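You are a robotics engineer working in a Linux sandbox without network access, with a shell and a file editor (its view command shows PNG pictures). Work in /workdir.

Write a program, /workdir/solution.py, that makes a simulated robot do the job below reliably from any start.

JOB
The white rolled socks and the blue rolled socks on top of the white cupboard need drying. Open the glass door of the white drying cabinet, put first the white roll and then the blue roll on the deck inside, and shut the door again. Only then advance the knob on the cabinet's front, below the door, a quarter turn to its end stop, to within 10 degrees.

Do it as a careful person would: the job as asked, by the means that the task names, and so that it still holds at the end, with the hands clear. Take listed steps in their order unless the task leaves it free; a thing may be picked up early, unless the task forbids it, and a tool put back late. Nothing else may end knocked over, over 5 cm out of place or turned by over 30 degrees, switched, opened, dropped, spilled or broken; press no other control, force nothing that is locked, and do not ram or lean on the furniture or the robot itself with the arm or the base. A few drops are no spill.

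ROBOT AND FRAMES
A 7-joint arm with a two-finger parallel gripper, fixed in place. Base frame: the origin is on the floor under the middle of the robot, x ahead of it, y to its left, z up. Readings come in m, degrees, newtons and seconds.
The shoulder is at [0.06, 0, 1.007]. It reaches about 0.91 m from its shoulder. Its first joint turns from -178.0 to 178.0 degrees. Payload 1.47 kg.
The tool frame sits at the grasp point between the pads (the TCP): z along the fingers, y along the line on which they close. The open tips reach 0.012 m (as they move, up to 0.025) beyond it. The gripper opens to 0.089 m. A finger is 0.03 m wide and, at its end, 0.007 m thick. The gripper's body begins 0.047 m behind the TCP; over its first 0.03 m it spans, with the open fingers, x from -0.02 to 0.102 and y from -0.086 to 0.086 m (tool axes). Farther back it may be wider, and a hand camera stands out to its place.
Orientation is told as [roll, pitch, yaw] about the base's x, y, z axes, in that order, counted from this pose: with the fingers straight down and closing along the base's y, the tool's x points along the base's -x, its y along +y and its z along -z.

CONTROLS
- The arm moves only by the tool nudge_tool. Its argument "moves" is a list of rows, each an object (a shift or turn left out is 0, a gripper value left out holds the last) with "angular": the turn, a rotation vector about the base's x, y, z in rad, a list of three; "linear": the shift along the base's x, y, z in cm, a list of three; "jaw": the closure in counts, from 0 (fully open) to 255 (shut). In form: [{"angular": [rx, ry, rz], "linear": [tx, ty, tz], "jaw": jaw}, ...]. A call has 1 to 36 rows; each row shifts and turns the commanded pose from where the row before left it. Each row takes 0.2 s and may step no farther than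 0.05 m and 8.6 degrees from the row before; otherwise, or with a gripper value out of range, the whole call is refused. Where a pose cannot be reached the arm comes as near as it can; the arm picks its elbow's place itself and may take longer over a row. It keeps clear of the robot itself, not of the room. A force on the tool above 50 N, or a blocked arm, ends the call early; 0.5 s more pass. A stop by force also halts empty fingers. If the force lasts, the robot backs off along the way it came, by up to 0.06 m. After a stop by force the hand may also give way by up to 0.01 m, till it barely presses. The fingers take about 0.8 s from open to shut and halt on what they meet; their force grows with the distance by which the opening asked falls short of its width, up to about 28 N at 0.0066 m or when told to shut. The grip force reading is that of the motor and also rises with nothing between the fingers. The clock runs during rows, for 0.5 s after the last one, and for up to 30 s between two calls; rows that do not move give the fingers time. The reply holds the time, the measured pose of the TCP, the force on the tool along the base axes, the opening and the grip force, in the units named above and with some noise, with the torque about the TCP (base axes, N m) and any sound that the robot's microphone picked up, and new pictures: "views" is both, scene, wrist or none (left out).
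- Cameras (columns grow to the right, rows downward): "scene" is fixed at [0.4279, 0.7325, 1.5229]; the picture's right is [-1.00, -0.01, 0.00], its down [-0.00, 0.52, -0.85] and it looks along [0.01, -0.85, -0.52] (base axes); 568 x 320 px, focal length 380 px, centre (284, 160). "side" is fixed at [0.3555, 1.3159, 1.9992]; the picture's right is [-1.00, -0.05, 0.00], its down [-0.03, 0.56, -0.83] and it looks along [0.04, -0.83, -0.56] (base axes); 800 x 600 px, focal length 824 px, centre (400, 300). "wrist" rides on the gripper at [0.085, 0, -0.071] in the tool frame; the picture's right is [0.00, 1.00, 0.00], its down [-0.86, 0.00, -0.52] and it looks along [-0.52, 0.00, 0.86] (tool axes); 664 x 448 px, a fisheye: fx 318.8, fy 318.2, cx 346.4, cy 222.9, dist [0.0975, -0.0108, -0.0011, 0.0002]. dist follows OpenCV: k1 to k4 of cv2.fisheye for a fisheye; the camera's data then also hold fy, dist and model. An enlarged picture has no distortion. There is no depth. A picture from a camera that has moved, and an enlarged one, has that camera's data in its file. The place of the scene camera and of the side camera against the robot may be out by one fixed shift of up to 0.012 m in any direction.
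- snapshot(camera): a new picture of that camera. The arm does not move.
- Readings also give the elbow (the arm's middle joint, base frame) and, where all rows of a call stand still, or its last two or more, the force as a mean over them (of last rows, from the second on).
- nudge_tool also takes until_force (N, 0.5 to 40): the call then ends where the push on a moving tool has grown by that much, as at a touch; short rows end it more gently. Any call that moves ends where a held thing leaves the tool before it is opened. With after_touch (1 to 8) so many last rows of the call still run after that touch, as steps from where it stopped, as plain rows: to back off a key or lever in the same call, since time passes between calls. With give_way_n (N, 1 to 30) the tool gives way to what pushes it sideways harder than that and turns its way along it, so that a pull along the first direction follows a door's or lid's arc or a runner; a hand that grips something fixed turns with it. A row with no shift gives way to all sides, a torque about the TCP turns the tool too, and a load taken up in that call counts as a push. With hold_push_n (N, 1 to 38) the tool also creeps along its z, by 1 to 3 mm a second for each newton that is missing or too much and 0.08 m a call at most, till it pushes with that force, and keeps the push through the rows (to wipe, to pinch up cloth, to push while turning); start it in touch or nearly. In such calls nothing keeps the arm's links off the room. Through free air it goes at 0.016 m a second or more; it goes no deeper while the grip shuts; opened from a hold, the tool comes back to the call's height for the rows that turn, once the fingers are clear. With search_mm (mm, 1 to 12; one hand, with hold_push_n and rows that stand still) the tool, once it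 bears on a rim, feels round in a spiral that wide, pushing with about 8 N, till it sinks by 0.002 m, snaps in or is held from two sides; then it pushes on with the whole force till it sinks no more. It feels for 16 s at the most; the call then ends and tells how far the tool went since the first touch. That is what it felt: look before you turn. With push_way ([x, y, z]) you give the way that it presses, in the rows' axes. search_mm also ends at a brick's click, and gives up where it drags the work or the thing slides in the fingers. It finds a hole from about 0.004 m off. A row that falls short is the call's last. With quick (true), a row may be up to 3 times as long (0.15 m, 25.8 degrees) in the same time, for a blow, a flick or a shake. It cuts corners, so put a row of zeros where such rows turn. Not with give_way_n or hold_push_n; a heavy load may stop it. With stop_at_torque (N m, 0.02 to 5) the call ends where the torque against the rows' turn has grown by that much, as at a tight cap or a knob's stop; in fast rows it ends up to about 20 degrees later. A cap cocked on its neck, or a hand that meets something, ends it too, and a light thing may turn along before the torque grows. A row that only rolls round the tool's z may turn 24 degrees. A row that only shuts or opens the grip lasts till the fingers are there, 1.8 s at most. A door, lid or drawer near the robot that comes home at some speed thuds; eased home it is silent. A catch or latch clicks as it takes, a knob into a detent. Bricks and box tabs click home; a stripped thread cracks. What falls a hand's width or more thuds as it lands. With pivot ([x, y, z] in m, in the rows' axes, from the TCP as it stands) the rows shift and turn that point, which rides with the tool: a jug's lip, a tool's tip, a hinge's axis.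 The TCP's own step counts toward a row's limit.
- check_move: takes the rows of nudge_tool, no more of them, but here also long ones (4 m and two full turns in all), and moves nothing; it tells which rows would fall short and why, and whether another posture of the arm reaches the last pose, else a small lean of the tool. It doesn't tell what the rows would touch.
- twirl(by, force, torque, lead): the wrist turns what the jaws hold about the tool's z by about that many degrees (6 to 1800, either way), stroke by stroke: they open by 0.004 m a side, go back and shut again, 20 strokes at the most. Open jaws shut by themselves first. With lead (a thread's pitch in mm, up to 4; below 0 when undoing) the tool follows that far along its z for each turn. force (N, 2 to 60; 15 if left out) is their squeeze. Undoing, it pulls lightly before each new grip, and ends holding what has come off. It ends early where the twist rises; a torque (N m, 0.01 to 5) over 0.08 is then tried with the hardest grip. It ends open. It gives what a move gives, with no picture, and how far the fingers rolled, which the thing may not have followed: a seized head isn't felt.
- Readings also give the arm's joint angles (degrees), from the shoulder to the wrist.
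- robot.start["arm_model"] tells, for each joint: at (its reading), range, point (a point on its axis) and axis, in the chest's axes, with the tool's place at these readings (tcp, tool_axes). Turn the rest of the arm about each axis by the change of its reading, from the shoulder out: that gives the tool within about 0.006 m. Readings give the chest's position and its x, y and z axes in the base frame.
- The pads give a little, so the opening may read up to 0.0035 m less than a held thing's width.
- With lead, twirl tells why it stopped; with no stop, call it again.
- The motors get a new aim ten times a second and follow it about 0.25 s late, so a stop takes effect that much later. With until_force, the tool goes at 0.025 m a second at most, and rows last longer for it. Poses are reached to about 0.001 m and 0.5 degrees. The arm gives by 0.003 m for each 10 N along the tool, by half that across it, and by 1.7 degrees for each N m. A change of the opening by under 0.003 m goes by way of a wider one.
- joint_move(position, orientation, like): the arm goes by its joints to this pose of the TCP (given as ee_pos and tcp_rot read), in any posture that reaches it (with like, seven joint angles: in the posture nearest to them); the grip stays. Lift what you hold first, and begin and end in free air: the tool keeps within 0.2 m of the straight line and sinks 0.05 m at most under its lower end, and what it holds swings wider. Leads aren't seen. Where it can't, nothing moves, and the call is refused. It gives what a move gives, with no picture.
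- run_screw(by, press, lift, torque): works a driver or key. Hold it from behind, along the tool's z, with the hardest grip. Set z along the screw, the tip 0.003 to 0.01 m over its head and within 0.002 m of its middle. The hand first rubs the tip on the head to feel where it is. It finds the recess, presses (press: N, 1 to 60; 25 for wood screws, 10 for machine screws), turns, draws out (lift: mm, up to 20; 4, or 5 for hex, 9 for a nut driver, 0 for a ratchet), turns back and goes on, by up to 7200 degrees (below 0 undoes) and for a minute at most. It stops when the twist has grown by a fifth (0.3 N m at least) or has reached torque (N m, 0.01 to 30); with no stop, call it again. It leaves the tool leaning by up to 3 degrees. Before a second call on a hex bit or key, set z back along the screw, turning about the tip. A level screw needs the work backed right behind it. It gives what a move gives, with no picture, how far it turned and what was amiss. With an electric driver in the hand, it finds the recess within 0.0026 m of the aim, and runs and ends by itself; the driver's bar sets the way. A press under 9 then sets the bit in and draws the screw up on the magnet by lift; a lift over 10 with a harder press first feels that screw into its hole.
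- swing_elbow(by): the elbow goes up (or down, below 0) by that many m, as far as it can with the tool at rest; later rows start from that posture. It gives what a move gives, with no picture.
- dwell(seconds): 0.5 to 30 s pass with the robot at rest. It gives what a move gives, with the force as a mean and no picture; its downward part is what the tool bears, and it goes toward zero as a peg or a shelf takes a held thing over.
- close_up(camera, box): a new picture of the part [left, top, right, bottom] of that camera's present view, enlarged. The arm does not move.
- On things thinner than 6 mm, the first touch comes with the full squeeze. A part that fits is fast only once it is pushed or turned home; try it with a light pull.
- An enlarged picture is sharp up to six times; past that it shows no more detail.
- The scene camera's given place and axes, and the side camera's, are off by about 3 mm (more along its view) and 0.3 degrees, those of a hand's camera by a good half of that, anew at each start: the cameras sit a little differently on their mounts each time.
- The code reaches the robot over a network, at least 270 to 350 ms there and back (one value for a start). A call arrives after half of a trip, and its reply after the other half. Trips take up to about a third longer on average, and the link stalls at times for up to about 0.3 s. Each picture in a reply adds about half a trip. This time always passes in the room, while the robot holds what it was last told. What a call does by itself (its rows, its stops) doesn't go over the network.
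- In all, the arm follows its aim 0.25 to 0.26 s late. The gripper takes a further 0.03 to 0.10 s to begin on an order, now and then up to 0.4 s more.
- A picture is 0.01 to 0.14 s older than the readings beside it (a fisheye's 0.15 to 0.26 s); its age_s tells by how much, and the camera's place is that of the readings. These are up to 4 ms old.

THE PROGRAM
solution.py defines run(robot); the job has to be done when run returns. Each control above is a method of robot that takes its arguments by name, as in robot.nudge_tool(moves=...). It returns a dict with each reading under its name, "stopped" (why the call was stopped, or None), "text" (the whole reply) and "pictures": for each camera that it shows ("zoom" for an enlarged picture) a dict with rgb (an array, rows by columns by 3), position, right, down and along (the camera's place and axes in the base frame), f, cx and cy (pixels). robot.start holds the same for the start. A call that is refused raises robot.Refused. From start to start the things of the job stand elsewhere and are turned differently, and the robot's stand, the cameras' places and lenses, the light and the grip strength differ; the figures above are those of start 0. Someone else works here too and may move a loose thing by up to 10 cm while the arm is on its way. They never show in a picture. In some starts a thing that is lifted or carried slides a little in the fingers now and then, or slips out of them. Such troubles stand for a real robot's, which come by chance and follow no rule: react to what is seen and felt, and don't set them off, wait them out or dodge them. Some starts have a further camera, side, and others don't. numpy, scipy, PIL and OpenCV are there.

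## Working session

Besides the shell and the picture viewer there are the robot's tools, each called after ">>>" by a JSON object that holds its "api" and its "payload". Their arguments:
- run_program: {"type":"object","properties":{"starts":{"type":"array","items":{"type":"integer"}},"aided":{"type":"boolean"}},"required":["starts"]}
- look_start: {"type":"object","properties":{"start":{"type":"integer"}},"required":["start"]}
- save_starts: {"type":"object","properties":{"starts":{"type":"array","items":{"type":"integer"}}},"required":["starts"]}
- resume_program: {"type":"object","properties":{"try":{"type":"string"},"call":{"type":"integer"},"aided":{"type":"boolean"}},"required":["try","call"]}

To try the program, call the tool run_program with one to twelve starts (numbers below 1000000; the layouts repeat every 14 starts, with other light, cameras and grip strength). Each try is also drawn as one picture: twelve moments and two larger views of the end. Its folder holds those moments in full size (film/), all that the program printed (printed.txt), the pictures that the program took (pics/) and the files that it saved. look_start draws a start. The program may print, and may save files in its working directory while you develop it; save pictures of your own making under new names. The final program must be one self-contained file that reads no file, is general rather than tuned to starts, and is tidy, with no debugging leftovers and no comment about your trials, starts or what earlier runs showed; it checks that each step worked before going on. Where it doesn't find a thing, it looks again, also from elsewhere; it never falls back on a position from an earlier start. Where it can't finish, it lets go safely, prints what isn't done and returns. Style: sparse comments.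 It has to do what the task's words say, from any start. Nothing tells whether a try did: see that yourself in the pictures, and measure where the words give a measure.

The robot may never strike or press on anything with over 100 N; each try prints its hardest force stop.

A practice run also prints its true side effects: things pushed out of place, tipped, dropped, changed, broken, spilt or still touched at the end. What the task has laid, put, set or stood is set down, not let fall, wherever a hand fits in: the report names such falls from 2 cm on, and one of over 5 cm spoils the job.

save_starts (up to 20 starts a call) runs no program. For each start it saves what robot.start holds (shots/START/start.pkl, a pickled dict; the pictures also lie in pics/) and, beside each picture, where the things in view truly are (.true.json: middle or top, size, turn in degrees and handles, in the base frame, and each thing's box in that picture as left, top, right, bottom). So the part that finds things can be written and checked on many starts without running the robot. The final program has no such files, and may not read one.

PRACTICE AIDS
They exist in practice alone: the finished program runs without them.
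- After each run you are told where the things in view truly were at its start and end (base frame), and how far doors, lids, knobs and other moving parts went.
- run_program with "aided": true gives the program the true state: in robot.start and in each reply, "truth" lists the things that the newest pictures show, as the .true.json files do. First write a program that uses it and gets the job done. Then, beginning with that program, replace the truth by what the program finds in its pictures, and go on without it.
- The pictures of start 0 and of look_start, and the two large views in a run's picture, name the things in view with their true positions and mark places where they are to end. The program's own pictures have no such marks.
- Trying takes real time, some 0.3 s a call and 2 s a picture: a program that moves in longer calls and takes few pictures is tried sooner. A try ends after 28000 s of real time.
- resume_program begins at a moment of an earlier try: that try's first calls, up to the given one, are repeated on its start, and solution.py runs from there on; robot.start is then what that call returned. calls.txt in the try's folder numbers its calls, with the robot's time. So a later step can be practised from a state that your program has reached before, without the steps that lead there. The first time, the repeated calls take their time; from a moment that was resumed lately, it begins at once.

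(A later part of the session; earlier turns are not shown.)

View /workdir/t.png

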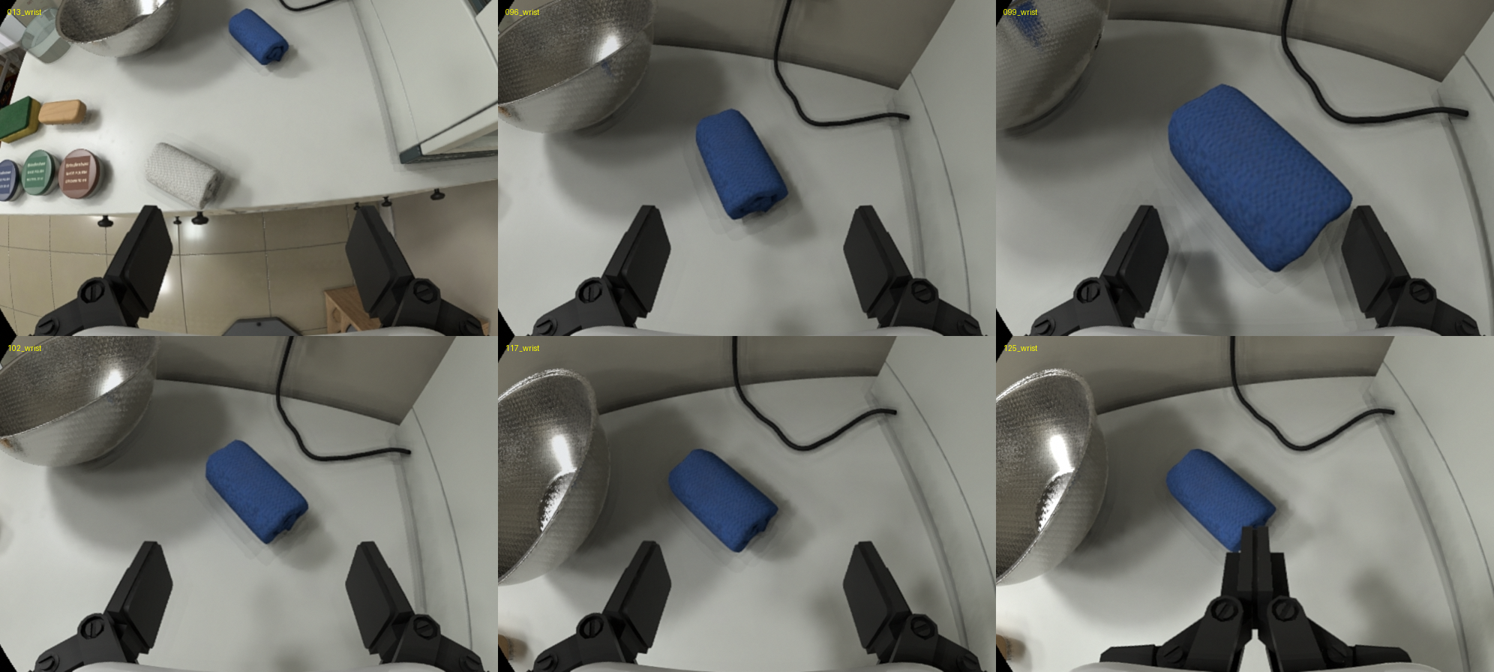

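```bash
cd /workdir; wc -l src/*.py; cat src/p0_head.py src/p1_arm.py src/p2_plan.py
```

```text
   66 src/p0_head.py
  220 src/p1_arm.py
  186 src/p2_plan.py
  227 src/p3_steps.py
  108 src/p4_robot.py
  233 src/p5_sight.py
  349 src/p6_job.py
 1389 total
"""Dry two sock rolls: open the cabinet, lay them on its deck, shut it, turn the knob to DRY.

All planning is done in the cabinet's frame, which is found in the pictures: the origin is on the
floor under the door's hinge, x points into the cabinet, y to its left, z up.
"""
import copy
import itertools
import warnings

import cv2
import numpy as np
from scipy import ndimage
from scipy.spatial.transform import Rotation

rad = np.radians
UP = np.array([0.0, 0.0, 1.0])

# The furniture's build, in the cabinet's frame.
TOP, DECK = 0.800, 0.864
SURFACES = {'cupboard': (TOP, (-.06, .41), (.01, .72)), 'deck': (DECK, (0, .34), (-.32, -.02)),
            'roof': (1.102, (0, .376), (-.34, 0))}
HANDLE = np.array([-0.036, -0.315, 0.985])
KNOB = np.array([0.0, -0.243, 0.829])
KNOB_DEPTH, KNOB_WIDTH = 0.017, 0.030
ROLL_HALF, ROLL_RADIUS = 0.0425, 0.0295
DOOR_OPEN, DOOR_HALF_OPEN = rad(106), rad(60)
EASY_PLACE = np.array([0.05, 0.23])
OPEN, REACH = 0.0886, 0.904


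class Stuck(Exception):
    """A step cannot be done."""


class Slipped(Exception):
    """The roll has left the fingers."""


def unit(v):
    v = np.asarray(v, float)
    return v / (np.linalg.norm(v, axis=-1, keepdims=True) + 1e-12)


def turn(axis, angle):
    """Rotation matrices about an axis; both may be arrays."""
    vector = np.asarray(axis, float) * np.asarray(angle, float)[..., None]
    return Rotation.from_rotvec(vector.reshape(-1, 3)).as_matrix().reshape(vector.shape + (3,))


def apply(R, v):
    return (R @ np.asarray(v, float)[..., None])[..., 0]


def heading(angle):
    angle = np.asarray(angle, float)
    return np.stack([np.cos(angle), np.sin(angle), np.zeros_like(angle)], -1)


def aim(azimuth, down, roll=0.0):
    """Tool axes that point along an azimuth and down by an angle, with the camera on top."""
    level = np.array([[0.0, 0, 1], [0, -1, 0], [1, 0, 0]])
    return turn(UP, azimuth) @ turn([0, 1, 0], down) @ level @ turn(UP, roll)


def wrap(angle, period=2 * np.pi):
    return (angle + period / 2) % period - period / 2


# ---------------------------------------------------------------- the arm and the room

JOINT_OFFSETS = np.array([[0, 0, 0], [0, 0, 0], [0, 0, .293], [.0525, 0, 0], [-.0775, 0, .3425],
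                          [0, 0, 0], [-.076, 0, .097]])
FLANGE_TO_TCP = 0.150
Q_LOW = rad([-165, -105, -165, 20, -165, -88, -165])
Q_HIGH = rad([165, 108, 165, 163, 165, 145, 165])
LINK_BALLS = np.array([  # link, centre in its frame, radius
    (0, 0, 0, -.21, .055), (0, 0, 0, -.14, .052), (0, 0, 0, -.07, .052), (0, 0, 0, 0, .06),
    (1, 0, .085, 0, .052), (1, 0, .085, .058, .052), (1, 0, .082, .113, .052),
    (1, 0, .035, .113, .05), (1, 0, 0, .118, .05), (1, 0, 0, .173, .047),
    (2, 0, 0, -.07, .046), (2, .012, .02, -.025, .048), (2, .052, .035, 0, .047),
    (2, .052, -.01, 0, .045),
    (3, 0, -.05, 0, .045), (3, 0, -.09, 0, .043), (3, -.038, -.092, .04, .044),
    (3, -.077, -.085, .085, .047), (3, -.077, -.04, .085, .047), (3, -.077, 0, .085, .048),
    (3, -.077, 0, .13, .046), (3, -.077, 0, .175, .046),
    (4, 0, -.025, -.138, .042), (4, 0, -.06, -.098, .04), (4, 0, -.068, -.048, .04),
    (4, 0, -.06, 0, .043),
    (5, 0, -.02, 0, .043), (5, 0, .018, 0, .044), (5, -.035, 0, .007, .05),
    (5, -.076, 0, -.005, .048), (5, -.076, 0, .037, .044), (5, -.076, 0, .077, .042)])
BALL_LINK = LINK_BALLS[:, 0].astype(int)


def finger_swing(width):
    return np.arcsin((0.0355 - (OPEN - width) / 2) / 0.055)


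def tip_reach(width):
    """How far the finger tips stand beyond the TCP at an opening."""
    return 0.055 * np.cos(finger_swing(width)) - 0.030


def hand_balls(width):
    """Rows of centre (tool frame), radius and the gap that the ball has to keep."""
    tip, pad, knuckle = tip_reach(width), width / 2, finger_swing(width) + rad(24)
    balls = [(.092, 0, -.082, .022, .008), (.062, 0, -.108, .012, .008),
             (0, -.042, -.162, .014, .006)]
    for s in (-1, 1):
        balls += [(0, s * .018, -.13, .036, .006), (0, s * .018, -.105, .036, .006),
                  (0, s * .022, -.076, .03, .005), (-.041, s * .008, -.078, .016, .004),
                  (-.041, s * .008, -.112, .016, .004),
                  (0, s * (pad + .018), tip - .058, .011, .003),
                  (0, s * (.035 + .048 * np.sin(knuckle)), .048 * np.cos(knuckle) - .091, .009, .003)]
        for t in (-1, 1):
            balls += [(t * .0115, s * (pad + .0035), tip - .0035, .004, .002),
                      (t * .009, s * (pad + .006), tip - .022, .007, .002),
                      (t * .008, s * (pad + .007), tip - .04, .008, .002),
                      (t * .011, s * .034, -.058, .012, .004)]
    return np.array(balls)


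def block(x, y, z):
    """An obstacle: centre, half sizes, turn and rounding."""
    spans = np.array([x, y, z], float)
    return [*spans.mean(1), *(np.ptp(spans, axis=1) / 2), 0.0, 0.0]


def post(x, y, radius, z):
    return [x, y, np.mean(z), 0, 0, np.ptp(z) / 2, 0.0, radius]


CLUTTER = [block((-.015, .2), (.425, .73), (TOP, .84)), post(.29, .385, .115, (TOP, .91)),
           block((.22, .42), (.5, .73), (TOP, .97))]
CABINET = [block((0, .376), (-.34, 0), (TOP, DECK)), block((.018, .376), (-.34, 0), (1.08, 1.103)),
           block((.018, .376), (-.021, 0), (TOP, 1.1)), block((.018, .376), (-.34, -.319), (TOP, 1.1)),
           block((.34, .376), (-.34, 0), (TOP, 1.1))]
CUPBOARD = block((-.046, .42), (-.372, .732), (0, TOP))
BELOW_THE_ARM = block((-2, 2), (-2, 2), (0, .735))
WALLS = [block((-2, 2), (-1, -.396), (0, 3)), block((.425, 1), (-2, 2), (0, 3))]
FURNITURE = [*CLUTTER, *CABINET, CUPBOARD, BELOW_THE_ARM, *WALLS]
KNOB_BLOCK = block((-KNOB_DEPTH, 0), (-.258, -.228), (.814, .844))
DOOR_BLOCKS = np.array([
    block((0, .02), (-.338, 0), (.865, 1.105)), block((-.041, -.031), (-.32, -.31), (.92, 1.05)),
    block((-.041, 0), (-.32, -.31), (.92, .93)), block((-.041, 0), (-.32, -.31), (1.04, 1.05))],
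    np.float32)


def roll_block(centre, yaw):
    return [*centre, ROLL_HALF, .032, ROLL_RADIUS, yaw, 0.0]


def gap_to(points, blocks):
    """Distance from each point to the nearest of the blocks."""
    x, y, z = np.ascontiguousarray(np.moveaxis(points, -1, 0))
    nearest = np.full(x.shape, 9, np.float32)
    for cx, cy, cz, hx, hy, hz, yaw, rounding in np.asarray(blocks, np.float32):
        dx, dy = x - cx, y - cy
        if yaw:
            dx, dy = np.cos(yaw) * dx + np.sin(yaw) * dy, np.cos(yaw) * dy - np.sin(yaw) * dx
        flat = np.maximum(abs(dx) - hx, 0) ** 2 + np.maximum(abs(dy) - hy, 0) ** 2
        if rounding:
            flat = np.maximum(np.sqrt(flat) - rounding, 0) ** 2
        np.minimum(nearest, flat + np.maximum(abs(z - cz) - hz, 0) ** 2, out=nearest)
    return np.sqrt(nearest)


class Model:
    """The arm in the room. Its methods take whole batches of postures."""

    def __init__(self, shoulder_in_base):
        self.shoulder_in_base = np.asarray(shoulder_in_base, float)
        self.door = 0.0
        self.width = OPEN
        self.rolls = {}
        self.load = None
        self.knob_in_the_way = True
        self.place(np.zeros(3), 0.0)

    def but(self, **changes):
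        other = copy.copy(self)
        vars(other).update(changes)
        return other

    def without(self, name):
        return self.but(rolls={k: v for k, v in self.rolls.items() if k != name})

    def place(self, origin, yaw):
        """Set where the cabinet's frame lies in the base frame."""
        self.origin, self.yaw, self.axes = np.array(origin, float), float(yaw), turn(UP, yaw)
        self.shoulder = self.from_base(self.shoulder_in_base)
        mast, head = self.from_base([[-.105, .165, 0], [-.055, .15, 0]])
        self.mast = [post(*mast[:2], .035, (0, 1.6)), post(*head[:2], .08, (1.43, 1.63))]

    def from_base(self, p):
        return (np.asarray(p, float) - self.origin) @ self.axes

    def to_base(self, p):
        return np.asarray(p, float) @ self.axes.T + self.origin

    def links(self, Q):
        """Axes and origins of the seven links."""
        n = len(Q)
        cos, sin = np.cos(Q)[..., None], np.sin(Q)[..., None]
        R, P = np.empty((n, 7, 3, 3)), np.empty((n, 7, 3))
        x, y, z = (np.broadcast_to(a, (n, 3)) for a in self.axes)
        p = self.shoulder
        for j, (ox, _, oz) in enumerate(JOINT_OFFSETS):
            p = p + ox * x + oz * z
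            c, s = cos[:, j], sin[:, j]
            if j % 2:
                x, z = c * x - s * z, s * x + c * z
            else:
                x, y = c * x + s * y, c * y - s * x
            R[:, j, :, 0], R[:, j, :, 1], R[:, j, :, 2], P[:, j] = x, y, z, p
        return R, P

    @staticmethod
    def tool_of(R, P):
        return P[:, 6] + FLANGE_TO_TCP * R[:, 6, :, 2], R[:, 6] * [-1, -1, 1]

    def tool(self, Q):
        Q = np.asarray(Q, float)
        p, R = self.tool_of(*self.links(Q.reshape(-1, 7)))
        return p.reshape(Q.shape[:-1] + (3,)), R.reshape(Q.shape[:-1] + (3, 3))

    def solve(self, Q, p, R, rounds):
        """Least joint motion to the poses, as the arm itself makes it; also what is left over."""
        for k in range(rounds + 1):
            axes, origins = self.links(Q)
            now_p, now_R = self.tool_of(axes, origins)
            error = np.concatenate([p - now_p, 0.15 * np.cross(now_R, R, axis=-2).sum(-1)], -1)
            if k == rounds:
                flipped = (now_R * R).sum((-1, -2)) < 1
                return Q, np.linalg.norm(error, axis=-1) + flipped
            spin = axes[:, range(7), :, [2, 1, 2, 1, 2, 1, 2]].swapaxes(0, 1)
            J = np.concatenate([np.cross(spin, now_p[:, None] - origins), 0.3 * spin], -1)
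            JJ = J.swapaxes(1, 2) @ J + 5e-5 * np.eye(6)
            step = apply(J, np.linalg.solve(JJ, error[..., None])[..., 0])
            step *= np.minimum(1, 0.3 / (abs(step).max(-1, keepdims=True) + 1e-9))
            Q = np.clip(Q + step, Q_LOW, Q_HIGH)

    def track(self, Q, P, R):
        """Postures along paths of poses, and by how much each path is not followed smoothly."""
        out, fault = [], np.zeros(len(Q))
        for t in range(P.shape[1]):
            before = Q
            Q, miss = self.solve(Q, P[:, t], R[:, t], 3)
            fault = np.maximum.reduce([fault, miss - 0.001, 0.05 * (abs(Q - before).max(-1) - rad(20))])
            out.append(Q)
        out = np.stack(out, 1)
        return out, fault + 0.002 * ((out <= Q_LOW) | (out >= Q_HIGH)).any(2).sum(1)

    def clearance(self, Q, door=None):
        """The least room to spare of each posture, below zero where something is too near."""
        return self.gaps(Q, door).min(-1)

    def gaps(self, Q, door=None):
        """The room to spare of each ball of the arm and the hand, in each posture."""
        shape = Q.shape[:-1]
        Q = Q.reshape(-1, 7)
        door = np.broadcast_to(self.door if door is None else door, shape).reshape(-1)
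        gaps = np.concatenate([self._gaps(Q[i:i + 400], door[i:i + 400]) for i in range(0, len(Q) or 1, 400)])
        return gaps.reshape(shape + gaps.shape[1:])

    def _gaps(self, Q, door):
        hand = hand_balls(self.width)
        if self.load is not None:
            centre, axis = self.load
            hand = np.r_[hand, [(*(centre + s * axis), ROLL_RADIUS, .002)
                                for s in (-.027, -.009, .009, .027)]]
        R, P = self.links(Q)
        tcp, tool = self.tool_of(R, P)
        arm = P[:, BALL_LINK] + np.einsum('nbij,bj->nbi', R[:, BALL_LINK], LINK_BALLS[:, 1:4])
        balls = np.concatenate([arm, tcp[:, None] + hand[:, :3] @ tool.swapaxes(1, 2)], 1)
        balls = balls.astype(np.float32)
        radius = np.r_[LINK_BALLS[:, 4] + 0.012, hand[:, 3] + hand[:, 4]]
        link = np.r_[BALL_LINK, np.full(len(hand), 6)]

        blocks = FURNITURE + self.mast + [roll_block(*r) for r in self.rolls.values()]
        blocks += [KNOB_BLOCK] * self.knob_in_the_way
        on_door = balls @ turn(UP, -door).astype(np.float32)
        gaps = np.minimum(gap_to(balls, blocks), gap_to(on_door, DOOR_BLOCKS)) - radius
        for far, near in ((link == 6, link <= 3), ((link == 4) | (link == 5), link <= 1)):
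            a, b = balls[:, far], balls[:, near]
            squared = (a * a).sum(-1)[..., None] + (b * b).sum(-1)[:, None] - 2 * a @ b.swapaxes(1, 2)
            apart = (np.sqrt(np.maximum(squared, 0)) - radius[near]).min(2) - radius[far] - 0.005
            gaps[:, far] = np.minimum(gaps[:, far], apart)
        return gaps[:, link > 0]


# ---------------------------------------------------------------- planning

RNG = np.random.default_rng(7)
CHOICES = 10


class Dice:
    """Hands out the free choices of a step, one for each row of a table of numbers from 0 to 1."""

    def __init__(self, table):
        self.n, self.columns = len(table), iter(table.T)

    def __call__(self, low=0.0, high=1.0):
        return low + (high - low) * next(self.columns)

    def degrees(self, low, high):
        return rad(self(low, high))


class Ways:
    """Ways to do one step: each a path of tool poses, with a cost and the door's angle on the way."""

    def __init__(self, P, R, cost, door=None, **facts):
        self.P = P
        self.R = np.broadcast_to(R if R.ndim == 4 else R[:, None], P.shape + (3,))
        self.cost, self.door, self.facts = cost, door, facts

    def __getitem__(self, which):
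        return Ways(self.P[which], self.R[which], self.cost[which], self.door,
                    **{k: v[which] for k, v in self.facts.items()})


def line(a, b, n):
    """n points from just after a to b, for batches of points."""
    return a[:, None] + (b - a)[:, None] * (np.arange(1, n + 1) / n)[:, None]


def strain(Q):
    """A small cost for postures that are twisted or near a joint's limit."""
    near_limit = np.maximum(0, rad(25) - np.minimum(Q - Q_LOW, Q_HIGH - Q))
    near_limit[..., 3] *= Q[..., 3] > rad(90)
    twist = Q[..., 2] ** 2 + 0.3 * Q[..., 4] ** 2 + 0.3 * Q[..., 6] ** 2
    return (0.001 * twist + 0.01 * near_limit.sum(-1)).max(-1)


def rate(model, ways, Q):
    """Score of each way when begun in its posture, and by how much it fails."""
    path, fault = model.track(Q, ways.P, ways.R)
    room = np.full(path.shape[:2], -0.05)
    room[fault < 0.02] = model.clearance(path[fault < 0.02], ways.door)
    jerk = abs(np.diff(path, axis=1, prepend=Q[:, None])).max((1, 2), initial=0)
    least = room.min(1, initial=9)
    score = (np.minimum(least, 0.012) + 0.4 * np.minimum(room, 0.04).mean(1)
             - strain(path) - 0.02 * jerk - ways.cost)
    return score, fault + np.maximum(-least, 0)


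def merit(score, fault):
    return score - 3 * fault - 0.06 * (fault > 0)


def shake(table, by):
    return np.clip(table + RNG.normal(0, by, table.shape) * (RNG.random(table.shape) < 0.6), 0, 1)


def first_postures(model, p, R):
    way = model.to_base(p - 0.2 * R[..., 2]) - model.shoulder_in_base
    Q = RNG.normal(rad([0, 10, 0, 95, 0, 45, 0]), rad([20, 25, 35, 25, 60, 45, 0]), (len(p), 7))
    Q[:, 0] += np.arctan2(way[:, 1], way[:, 0])
    rest = model.tool(Q)[1].swapaxes(1, 2) @ R
    Q[:, 6] = np.arctan2(rest[:, 1, 0] - rest[:, 0, 1], rest[:, 0, 0] + rest[:, 1, 1])
    return model.solve(np.clip(Q, Q_LOW, Q_HIGH), p, R, 16)[0]


def search(model, step, before, n=700, rounds=4):
    """Breed good choices for a step, each with a posture to begin it in; the best come first."""
    table = RNG.random((8 * n, CHOICES))
    table = table[np.isfinite(step(Dice(table)).cost)]
    if not len(table):
        return table, np.zeros((0, 7)), np.zeros(0)
    table = np.resize(table, (n, CHOICES))
    ways = step(Dice(table))
    Q = first_postures(model, ways.P[:, 0], ways.R[:, 0])
    for k in range(rounds):
        Q, _ = model.solve(Q, ways.P[:, 0], ways.R[:, 0], 6)
        score, fault = rate(model, ways, Q)
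        fault += np.maximum(0.006 - before.clearance(Q), 0)
        best = np.argsort(-merit(score, fault))[:50]
        if k == rounds - 1:
            best = best[(fault[best] == 0) & np.isfinite(score[best])]
            return table[best], Q[best], score[best]
        parents = np.resize(best, n // 2)
        table = np.r_[table[best], shake(table[parents], 0.2 / (1 + k))]
        Q = np.r_[Q[best], Q[parents] + RNG.normal(0, rad(16) / (1 + k), (len(parents), 7))]
        ways = step(Dice(table))


def possible(model, step, before):
    return any(len(search(model, step, before)[0]) for _ in range(2))


def free_moves(model, A, B, least, n):
    """Whether straight joint moves keep this much room."""
    return model.clearance(line(*np.broadcast_arrays(A, B), n)).min(1, initial=9) > least


def stopovers(model, q, n, least):
    """This posture, and others that it leads to with the hand raised or drawn back."""
    p, R = model.tool(q)
    far = RNG.uniform(0.2, 1, (n, 1))
    shift = (RNG.uniform(0, .42, (n, 1)) * UP - RNG.uniform(0, .12, (n, 1)) * R[:, 2]
             + RNG.uniform(0, .15, (n, 1)) * unit(model.shoulder - p) + RNG.normal(0, .05, (n, 3)))
    tilt = turn(RNG.normal(0, .25, (n, 3)), far[:, 0])
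    Q, _ = model.solve(np.tile(q, (n, 1)), p + far * shift, tilt @ R, 6)
    Q = Q[model.clearance(Q) > least]
    return np.r_[q[None], Q[free_moves(model, q[None], Q, least, 8)]]


def routes(model, q, goals, least):
    """Short routes to each goal, as four corners with straight joint moves between them."""
    early, found = stopovers(model, q, 120, least), []
    for goal in goals:
        late = stopovers(model, goal, 40, least)
        corners = np.array([(q, a, b, goal) for a in early for b in late])
        length = np.linalg.norm(np.diff(corners, axis=1), axis=-1).sum(1)
        corners = corners[np.argsort(length * RNG.uniform(1, 1.6, len(length)))[:70]]
        room = model.clearance(line(corners[:, 1], corners[:, 2], 14)).min(1)
        found.append(np.resize(corners[np.argsort(-np.minimum(room, least), kind='stable')], (6, 4, 7)))
    return np.concatenate(found)


def route_poses(model, corners):
    """Tool poses, evenly spaced, along routes."""
    legs = abs(np.diff(corners, axis=1)).max(-1) + 1e-6
    marks = np.c_[np.zeros(len(legs)), np.cumsum(legs, 1)]
    n = int(marks[:, -1].max() / rad(4)) + 3
    Q = np.array([[np.interp(np.linspace(0, m[-1], n + 1)[1:], m, c[:, j]) for j in range(7)]
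                  for m, c in zip(marks, corners)])
    return model.tool(Q.swapaxes(1, 2))


def rate_route(model, q, P, R):
    """Like rate, for routes from q; also the postures along them."""
    path, fault = model.track(np.tile(q, (len(P), 1)), P, R)
    gaps = model.gaps(path)
    room = gaps.min(2)
    # A part that is too near already has to work its way out.
    needed = np.minimum(0.005, model.gaps(q) - 0.002 + 0.001 * np.arange(P.shape[1])[:, None])
    steps = np.diff(path, axis=1, prepend=np.tile(q, (len(P), 1, 1)))
    score = (0.3 * np.minimum(room.min(1), 0.025) + 0.3 * np.minimum(room, 0.04).mean(1)
             - 0.5 * strain(path) - 0.001 * np.linalg.norm(steps, axis=-1).sum(1)
             - 0.02 * abs(steps).max((1, 2)))
    if model.load is not None:
        # Carry by a short, low way, and over the furniture where that can be.
        over_floor = gap_to(P * [1, 1, 0], [CUPBOARD]) > 0.005
        care = 0.012 + 0.012 * over_floor + 0.06 * np.maximum(P[..., 2] - 1.2, 0)
        score -= (care[:, 1:] * np.linalg.norm(np.diff(P, axis=1), axis=-1)).sum(1)
    return score, fault + np.maximum(needed - gaps, 0).max((1, 2)), path


def plan(model, q, step, during, choices):
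    """A route from q and the way to do the step at its end; None if none is found."""
    table, goals, hoped = choices
    nearby = 0.003 * np.linalg.norm(goals - q, axis=1) + RNG.uniform(0, 0.004, len(goals))
    pick = np.argsort(nearby - hoped)[:10]
    corners = routes(model, q, goals[pick], min(0.012, model.clearance(q[None])[0] - 0.002))
    table = np.repeat(table[pick], len(corners) // len(pick), 0)
    for k in range(14):
        ways = step(Dice(table))
        corners[:, 3], miss = model.solve(corners[:, 3], ways.P[:, 0], ways.R[:, 0], 6)
        P, R = route_poses(model, corners)
        on_route, route_fault, path = rate_route(model, q, P, R)
        score, fault = rate(during, ways, path[:, -1])
        fault += route_fault + np.maximum(miss - 0.001, 0)
        order = np.argsort(-merit(score + on_route, fault))[:8]
        i = order[0]
        done = fault[i] == 0 and np.isfinite(score[i])
        if done and k >= 2 and score[i] > hoped[0] - 0.002 * k:
            break
        parents = np.resize(order, 40)
        noise = RNG.normal(0, 1, (40, 4, 7)) * RNG.uniform(0, 1, (40, 1, 1)) * rad([0, 12, 12, 6])[:, None]
        table = np.r_[table[order], shake(table[parents], 0.05)]
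        corners = np.r_[corners[order], np.clip(corners[parents] + noise, Q_LOW, Q_HIGH)]
    return (P[i], R[i], ways[[i]]) if done else None
```

```bash
cd /workdir; cat src/p3_steps.py
```

```text
# ---------------------------------------------------------------- the ways to do each step

def looking(target, distance, azimuth, down):
    """Poses from which the hand camera sees the target above the finger tips."""
    def step(dice):
        around, over, away = dice(-1, 1), dice(-1, 1), dice(*distance)
        sight_azimuth = rad(np.mean(azimuth) + around * np.ptp(azimuth) / 2)
        sight_down = rad(np.mean(down) + over * np.ptp(down) / 2)
        R = aim(sight_azimuth, sight_down - rad(20))
        camera = target - away[:, None] * aim(sight_azimuth, sight_down)[..., 2]
        cost = 0.004 * (around ** 2 + over ** 2) + 0.03 * away
        return Ways((camera - apply(R, [.085, 0, -.071]))[:, None], R, cost)
    return step


def resting(model):
    """Poses high up and well inside the arm's reach."""
    def step(dice):
        around = dice.degrees(-60, 60)
        p = model.shoulder + dice(.3, .55)[:, None] * heading(around) + dice(.18, .4)[:, None] * UP
        return Ways(p[:, None], aim(around + dice.degrees(-30, 30), dice.degrees(20, 90)), dice(0, .005))
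    return step


DOOR_WIDTH, DOOR_LEAD = 0.042, 4


def swinging(start, end):
    """Take the handle, swing it from one angle to the other and draw back.

    The hand rolls round the upright bar as it goes, so that the arm need not follow the door's turn.
    """
    swing = np.linspace(0, 1, int(abs(end - start) / rad(5)) + 2)
    swing = np.r_[[0] * DOOR_LEAD, swing, [1] * DOOR_LEAD]
    back = np.zeros(len(swing))
    back[:DOOR_LEAD] = back[:-DOOR_LEAD - 1:-1] = np.linspace(1, 0, DOOR_LEAD + 1)[:-1]
    angles = start + (end - start) * swing

    def step(dice):
        inner = dice.degrees(-40, 15)
        outer = np.minimum(inner + dice(-.1, .7) * abs(end - start), rad(40))
        lean = inner[:, None] + (outer - inner)[:, None] * (swing if end > start else 1 - swing)
        camera_under = (dice() < 0.5) & (min(start, end) > rad(30))
        steep = dice()
        down = rad(np.where(camera_under, 35 + 37 * steep, 5 + 50 * steep))
        R = aim(lean - angles, down[:, None], np.pi * camera_under[:, None])
        high = np.interp(down, rad([30, 60, 80]), [0, .028, .036])
        P = (apply(turn(UP, -angles), HANDLE) + high[:, None, None] * UP
             - R[..., 2] * (0.007 + 0.06 * back)[:, None])
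        return Ways(P, R, 0.003 * abs(outer - inner) + 0.002 * down, angles)
    return step


GRASP_LEAD = 5


def surface_gap(points, centre, axis):
    """Distance of points from a roll's surface."""
    offset = points - centre
    along = offset @ axis
    out = np.linalg.norm(offset - along[..., None] * axis, axis=-1)
    return np.hypot(np.maximum(abs(along) - ROLL_HALF, 0), np.maximum(out - ROLL_RADIUS, 0))


def grasping(model, centre, yaw, pitch, liked, least_hold):
    """Grips across the roll, with the hand pitched along its axis: come in, grip, lift."""
    hand = hand_balls(model.width)
    stations = centre + np.linspace(-ROLL_HALF, ROLL_HALF, 35)[:, None] * heading(yaw)

    def step(dice):
        along = yaw + np.pi * (dice() > 0.5)
        skew, cant, down = dice.degrees(-25, 25), dice.degrees(-28, 28), dice.degrees(*pitch)
        short, high = dice(-.005, .056 - least_hold), dice(.002, .016)
        R = turn(heading(along), cant) @ aim(along + skew, down)
        p = centre - short[:, None] * heading(along) + high[:, None] * UP

        # The roll's axis has to run through the pads for a good stretch, and the open hand must miss it.
        in_tool = (stations - p[:, None]) @ R
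        on_pad = (abs(in_tool[..., 0]) < .012) & (abs(in_tool[..., 2]) < tip_reach(2 * ROLL_RADIUS) - .003)
        hold = on_pad.mean(1) * 2 * ROLL_HALF
        p += R[..., 1] * ((in_tool[..., 1] * on_pad).sum(1) / np.maximum(on_pad.sum(1), 1))[:, None]
        way = unit(R[..., 2] - (dice() * (down < rad(60)))[:, None] * UP)
        inward = line(p - 0.11 * way, p, GRASP_LEAD + 1)
        balls = inward[:, -3:, None] + (hand[:, :3] @ R.swapaxes(1, 2))[:, None]
        miss = (surface_gap(balls, centre, heading(yaw)) - hand[:, 3]).min((1, 2))
        palm = surface_gap(p - .047 * R[..., 2], centre, heading(yaw))
        reach = np.linalg.norm(p - model.shoulder, axis=1)
        slant = abs(R[..., 1] @ heading(yaw))
        good = (hold - 0.02 * slant > least_hold) & (slant < .45) & (miss > .004) & (palm > .005) & (reach < REACH)

        home = 0.4 * np.clip(reach - 0.8, 0, 0.1)[:, None] * unit((model.shoulder - p) * [1, 1, 0])
        P = np.concatenate([inward, line(p, p + 0.06 * UP + home, 4)], 1)
        cost = (0.05 * skew ** 2 + 0.08 * cant ** 2 + 0.5 * np.maximum(.03 - hold, 0)
                + 0.15 * abs(short - 0.012) + 0.8 * np.maximum(.009 - miss, 0)
                + 0.04 * abs(down - rad(liked)))
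        return Ways(P, R, np.where(good, cost, np.inf), along=along)
    return step


def carried(p, R, centre, along):
    """A gripped roll's centre and axis in the tool frame; the pads square it up only a little."""
    centre, axis = (centre - p) @ R, heading(along) @ R
    return centre * [1, .7, 1] + 0.005 * axis, unit(axis * [1, .8, 1])


STROKE_LEAD, STROKE = 4, np.linspace(0, 1, 5)


def stroking(model, tips, R, stroke, end, cost):
    """Ways for the shut finger tips to come down, make a stroke that leaves a roll at end, and rise."""
    p = tips - tip_reach(0) * R[..., 2]
    stroke = p[:, None] + stroke
    lead = line(p + 0.11 * UP - 0.06 * unit(R[..., 2] * [1, 1, 0]), p + 0.04 * UP, STROKE_LEAD)
    P = np.concatenate([lead, p[:, None], stroke, stroke[:, -1:] + 0.06 * UP], 1)
    near = CLUTTER + CABINET + [roll_block(*r) for r in model.rolls.values()]
    good = (np.linalg.norm(p - model.shoulder, axis=1) < REACH) & (end[:, 0] > 0.02) & (gap_to(end, near) > 0.03)
    return Ways(P, R, np.where(good, cost + 0.1 * np.linalg.norm(end[:, :2] - EASY_PLACE, axis=1), np.inf))


def raking(model, centre, yaw):
    """Hook behind a roll that lies crosswise and draw it in, or else push its near end round to the arm."""
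    outward = unit((centre - model.shoulder) * [1, 1, 0])
    across = heading(yaw + np.pi / 2) * np.copysign(1, heading(yaw + np.pi / 2) @ outward)
    crosswise = np.arcsin(min(across @ outward, 1))

    def step(dice):
        axis = heading(yaw + np.pi * (dice() < 0.5))
        hook, depth, sideways = dice() < 0.5, dice(), dice(0, 1.2)
        along = np.where(hook, dice(-.035, .01), -.058)
        behind = np.where(hook, .026 + .016 * depth, -.012 + .007 * depth)
        R = aim(np.arctan2(outward[1], outward[0]) + dice.degrees(-35, 35), dice.degrees(15, 70))
        tips = centre + along[:, None] * axis + np.outer(behind, across) + np.outer(0.02 * hook, UP)

        pull = -0.06 * unit(outward + np.outer(sideways, across))
        swing = min(crosswise - rad(12), rad(36))
        slant = (rad(42) - swing * (STROKE[:-1] + 0.125))[:, None]
        arc = np.cumsum(swing / 56 * (np.cos(slant) * axis[:, None] - np.sin(slant) * across), 1)
        push = 0.008 * axis[:, None] + np.concatenate([0 * arc[:, :1], arc], 1)
        stroke = np.where(hook[:, None, None], pull[:, None] * STROKE[:, None], push)
        cost = (np.where(hook, 0.2 * abs(along + 0.015) + 0.004 * abs(sideways - 0.7), 0.03) - 0.016 * depth
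                - 0.02 * axis @ outward)
        cost[(crosswise < rad(24)) | (axis @ outward < -0.15)] = np.inf
        return stroking(model, tips, R, stroke, centre + np.where(hook[:, None], pull, 0.02 * axis), cost)
    return step


def rolling(model, centre, yaw):
    """Press on a roll just behind its top and roll it away from what it lies against."""
    outward = centre - model.shoulder

    def step(dice):
        away = heading(yaw + np.pi * (0.5 + (dice() < 0.5)))
        along, behind = dice(-.02, .02), dice(.014, .035)
        R = aim(np.arctan2(outward[1], outward[0]) + dice.degrees(-45, 45), dice.degrees(15, 70),
                dice.degrees(-40, 40))
        tips = centre + np.outer(along, heading(yaw)) - behind[:, None] * away + 0.025 * UP
        stroke = 0.11 * away[:, None] * STROKE[:, None] - np.outer(0.02 * STROKE ** 4, UP)
        return stroking(model, tips, R, stroke, centre + 0.09 * away, 0.4 * abs(along) - behind)
    return step


def setting_poses(load, places, along, tilt, cant):
    """Tool poses that hold a roll just over places on a surface, with its far end tilted down."""
    centre, axis = load
    normal = unit(np.cross(axis, [0, -1, 0]))
    held = np.stack([axis, np.cross(normal, axis), normal], 1)
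    R = turn(UP, along) @ turn([0, 1, 0], tilt) @ turn([1, 0, 0], cant) @ held.T
    rise = ROLL_RADIUS * np.cos(tilt) + 0.048 * abs(np.sin(tilt)) + 0.008
    return places + rise[:, None] * UP - apply(R, centre), R


DECK_LEAD = 8


def stowing(load, first):
    """Carry a roll in through the doorway and lower it to just over the deck."""
    def step(dice):
        places = np.c_[dice(.085, .15), dice(-.26, -.185) if first else dice(-.27, -.08), np.full(dice.n, DECK)]
        along, tilt, cant = dice.degrees(-45, 20), dice.degrees(-15, 12), dice.degrees(-12, 12)
        p, R = setting_poses(load, places, along, tilt, cant)
        over = p + 0.012 * UP
        outside = over - heading(along * dice()) * (places[:, :1] + 0.03)
        P = np.concatenate([outside[:, None], line(outside, over, DECK_LEAD - 1), p[:, None]], 1)
        P[..., 2] += dice(0, .04)[:, None] * np.linspace(1, 0, DECK_LEAD + 1) ** 2
        cost = (0.15 * tilt ** 2 + 0.15 * cant ** 2 + 0.005 * along ** 2 + 0.1 * abs(places[:, 0] - 0.105)
                + 0.15 * abs(places[:, 1] + (0.24 if first else 0.14)))
        return Ways(P, R, cost, centre=places + ROLL_RADIUS * UP, along=along)
    return step


def parking(model, load):
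    """Lower a roll to just over a free place on the cupboard, where it is easy to take again."""
    def step(dice):
        places = np.c_[dice(.025, .12), dice(.1, .36), np.full(dice.n, TOP)]
        along, tilt, cant = dice.degrees(-25, 25), dice.degrees(-15, 15), dice.degrees(-12, 12)
        p, R = setting_poses(load, places, along, tilt, cant)
        away = 0.05 * UP - dice(.02, .08)[:, None] * R[..., 2]
        cost = (0.15 * tilt ** 2 + 0.15 * cant ** 2 + 0.05 * along ** 2
                + 0.1 * np.linalg.norm(places[:, :2] - EASY_PLACE, axis=1))
        for other, _ in model.rolls.values():
            cost += 0.3 * np.maximum(0.13 - abs(places[:, 1] - other[1]), 0) * (other[2] < DECK)
        return Ways(line(p + 1.2 * away, p, 6), R, cost, centre=places + ROLL_RADIUS * UP, along=along)
    return step


KNOB_LEAD, KNOB_OPENING = 4, 0.040


def turning(sweep):
    """Take the knob between the finger tips, a little over its middle, and turn about its axis."""
    rows = int(sweep / rad(7)) + 2
    turned = np.r_[np.zeros(KNOB_LEAD), np.linspace(0, sweep, rows), np.full(KNOB_LEAD, sweep)]
    back = np.zeros(len(turned))
    back[:KNOB_LEAD] = back[:-KNOB_LEAD - 1:-1] = np.linspace(1, 0, KNOB_LEAD + 1)[:-1]

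    def step(dice):
        down, lean, offset = dice.degrees(4, 24), dice.degrees(-8, 2), dice(.003, .008)
        R = aim(lean, down)
        corner = tip_reach(KNOB_WIDTH) * R[:, 0, 2] + 0.015 * abs(R[:, 0, 0]) + 0.022 * abs(R[:, 0, 1])
        p = np.c_[-0.0035 - corner, np.zeros(dice.n), offset]
        p[:, 1:] += R[:, 1:, 2] / R[:, :1, 2] * (p[:, :1] + 0.011)
        spin = turn([1, 0, 0], (dice.degrees(-10, 10) - sweep / 2)[:, None] + turned)
        P = KNOB + apply(spin, p[:, None]) + back[:, None] * [-0.06, 0, 0.006]
        return Ways(P, spin @ R[:, None], 0.012 * down + 0.03 * abs(lean) + 0.2 * offset)
    return step
```

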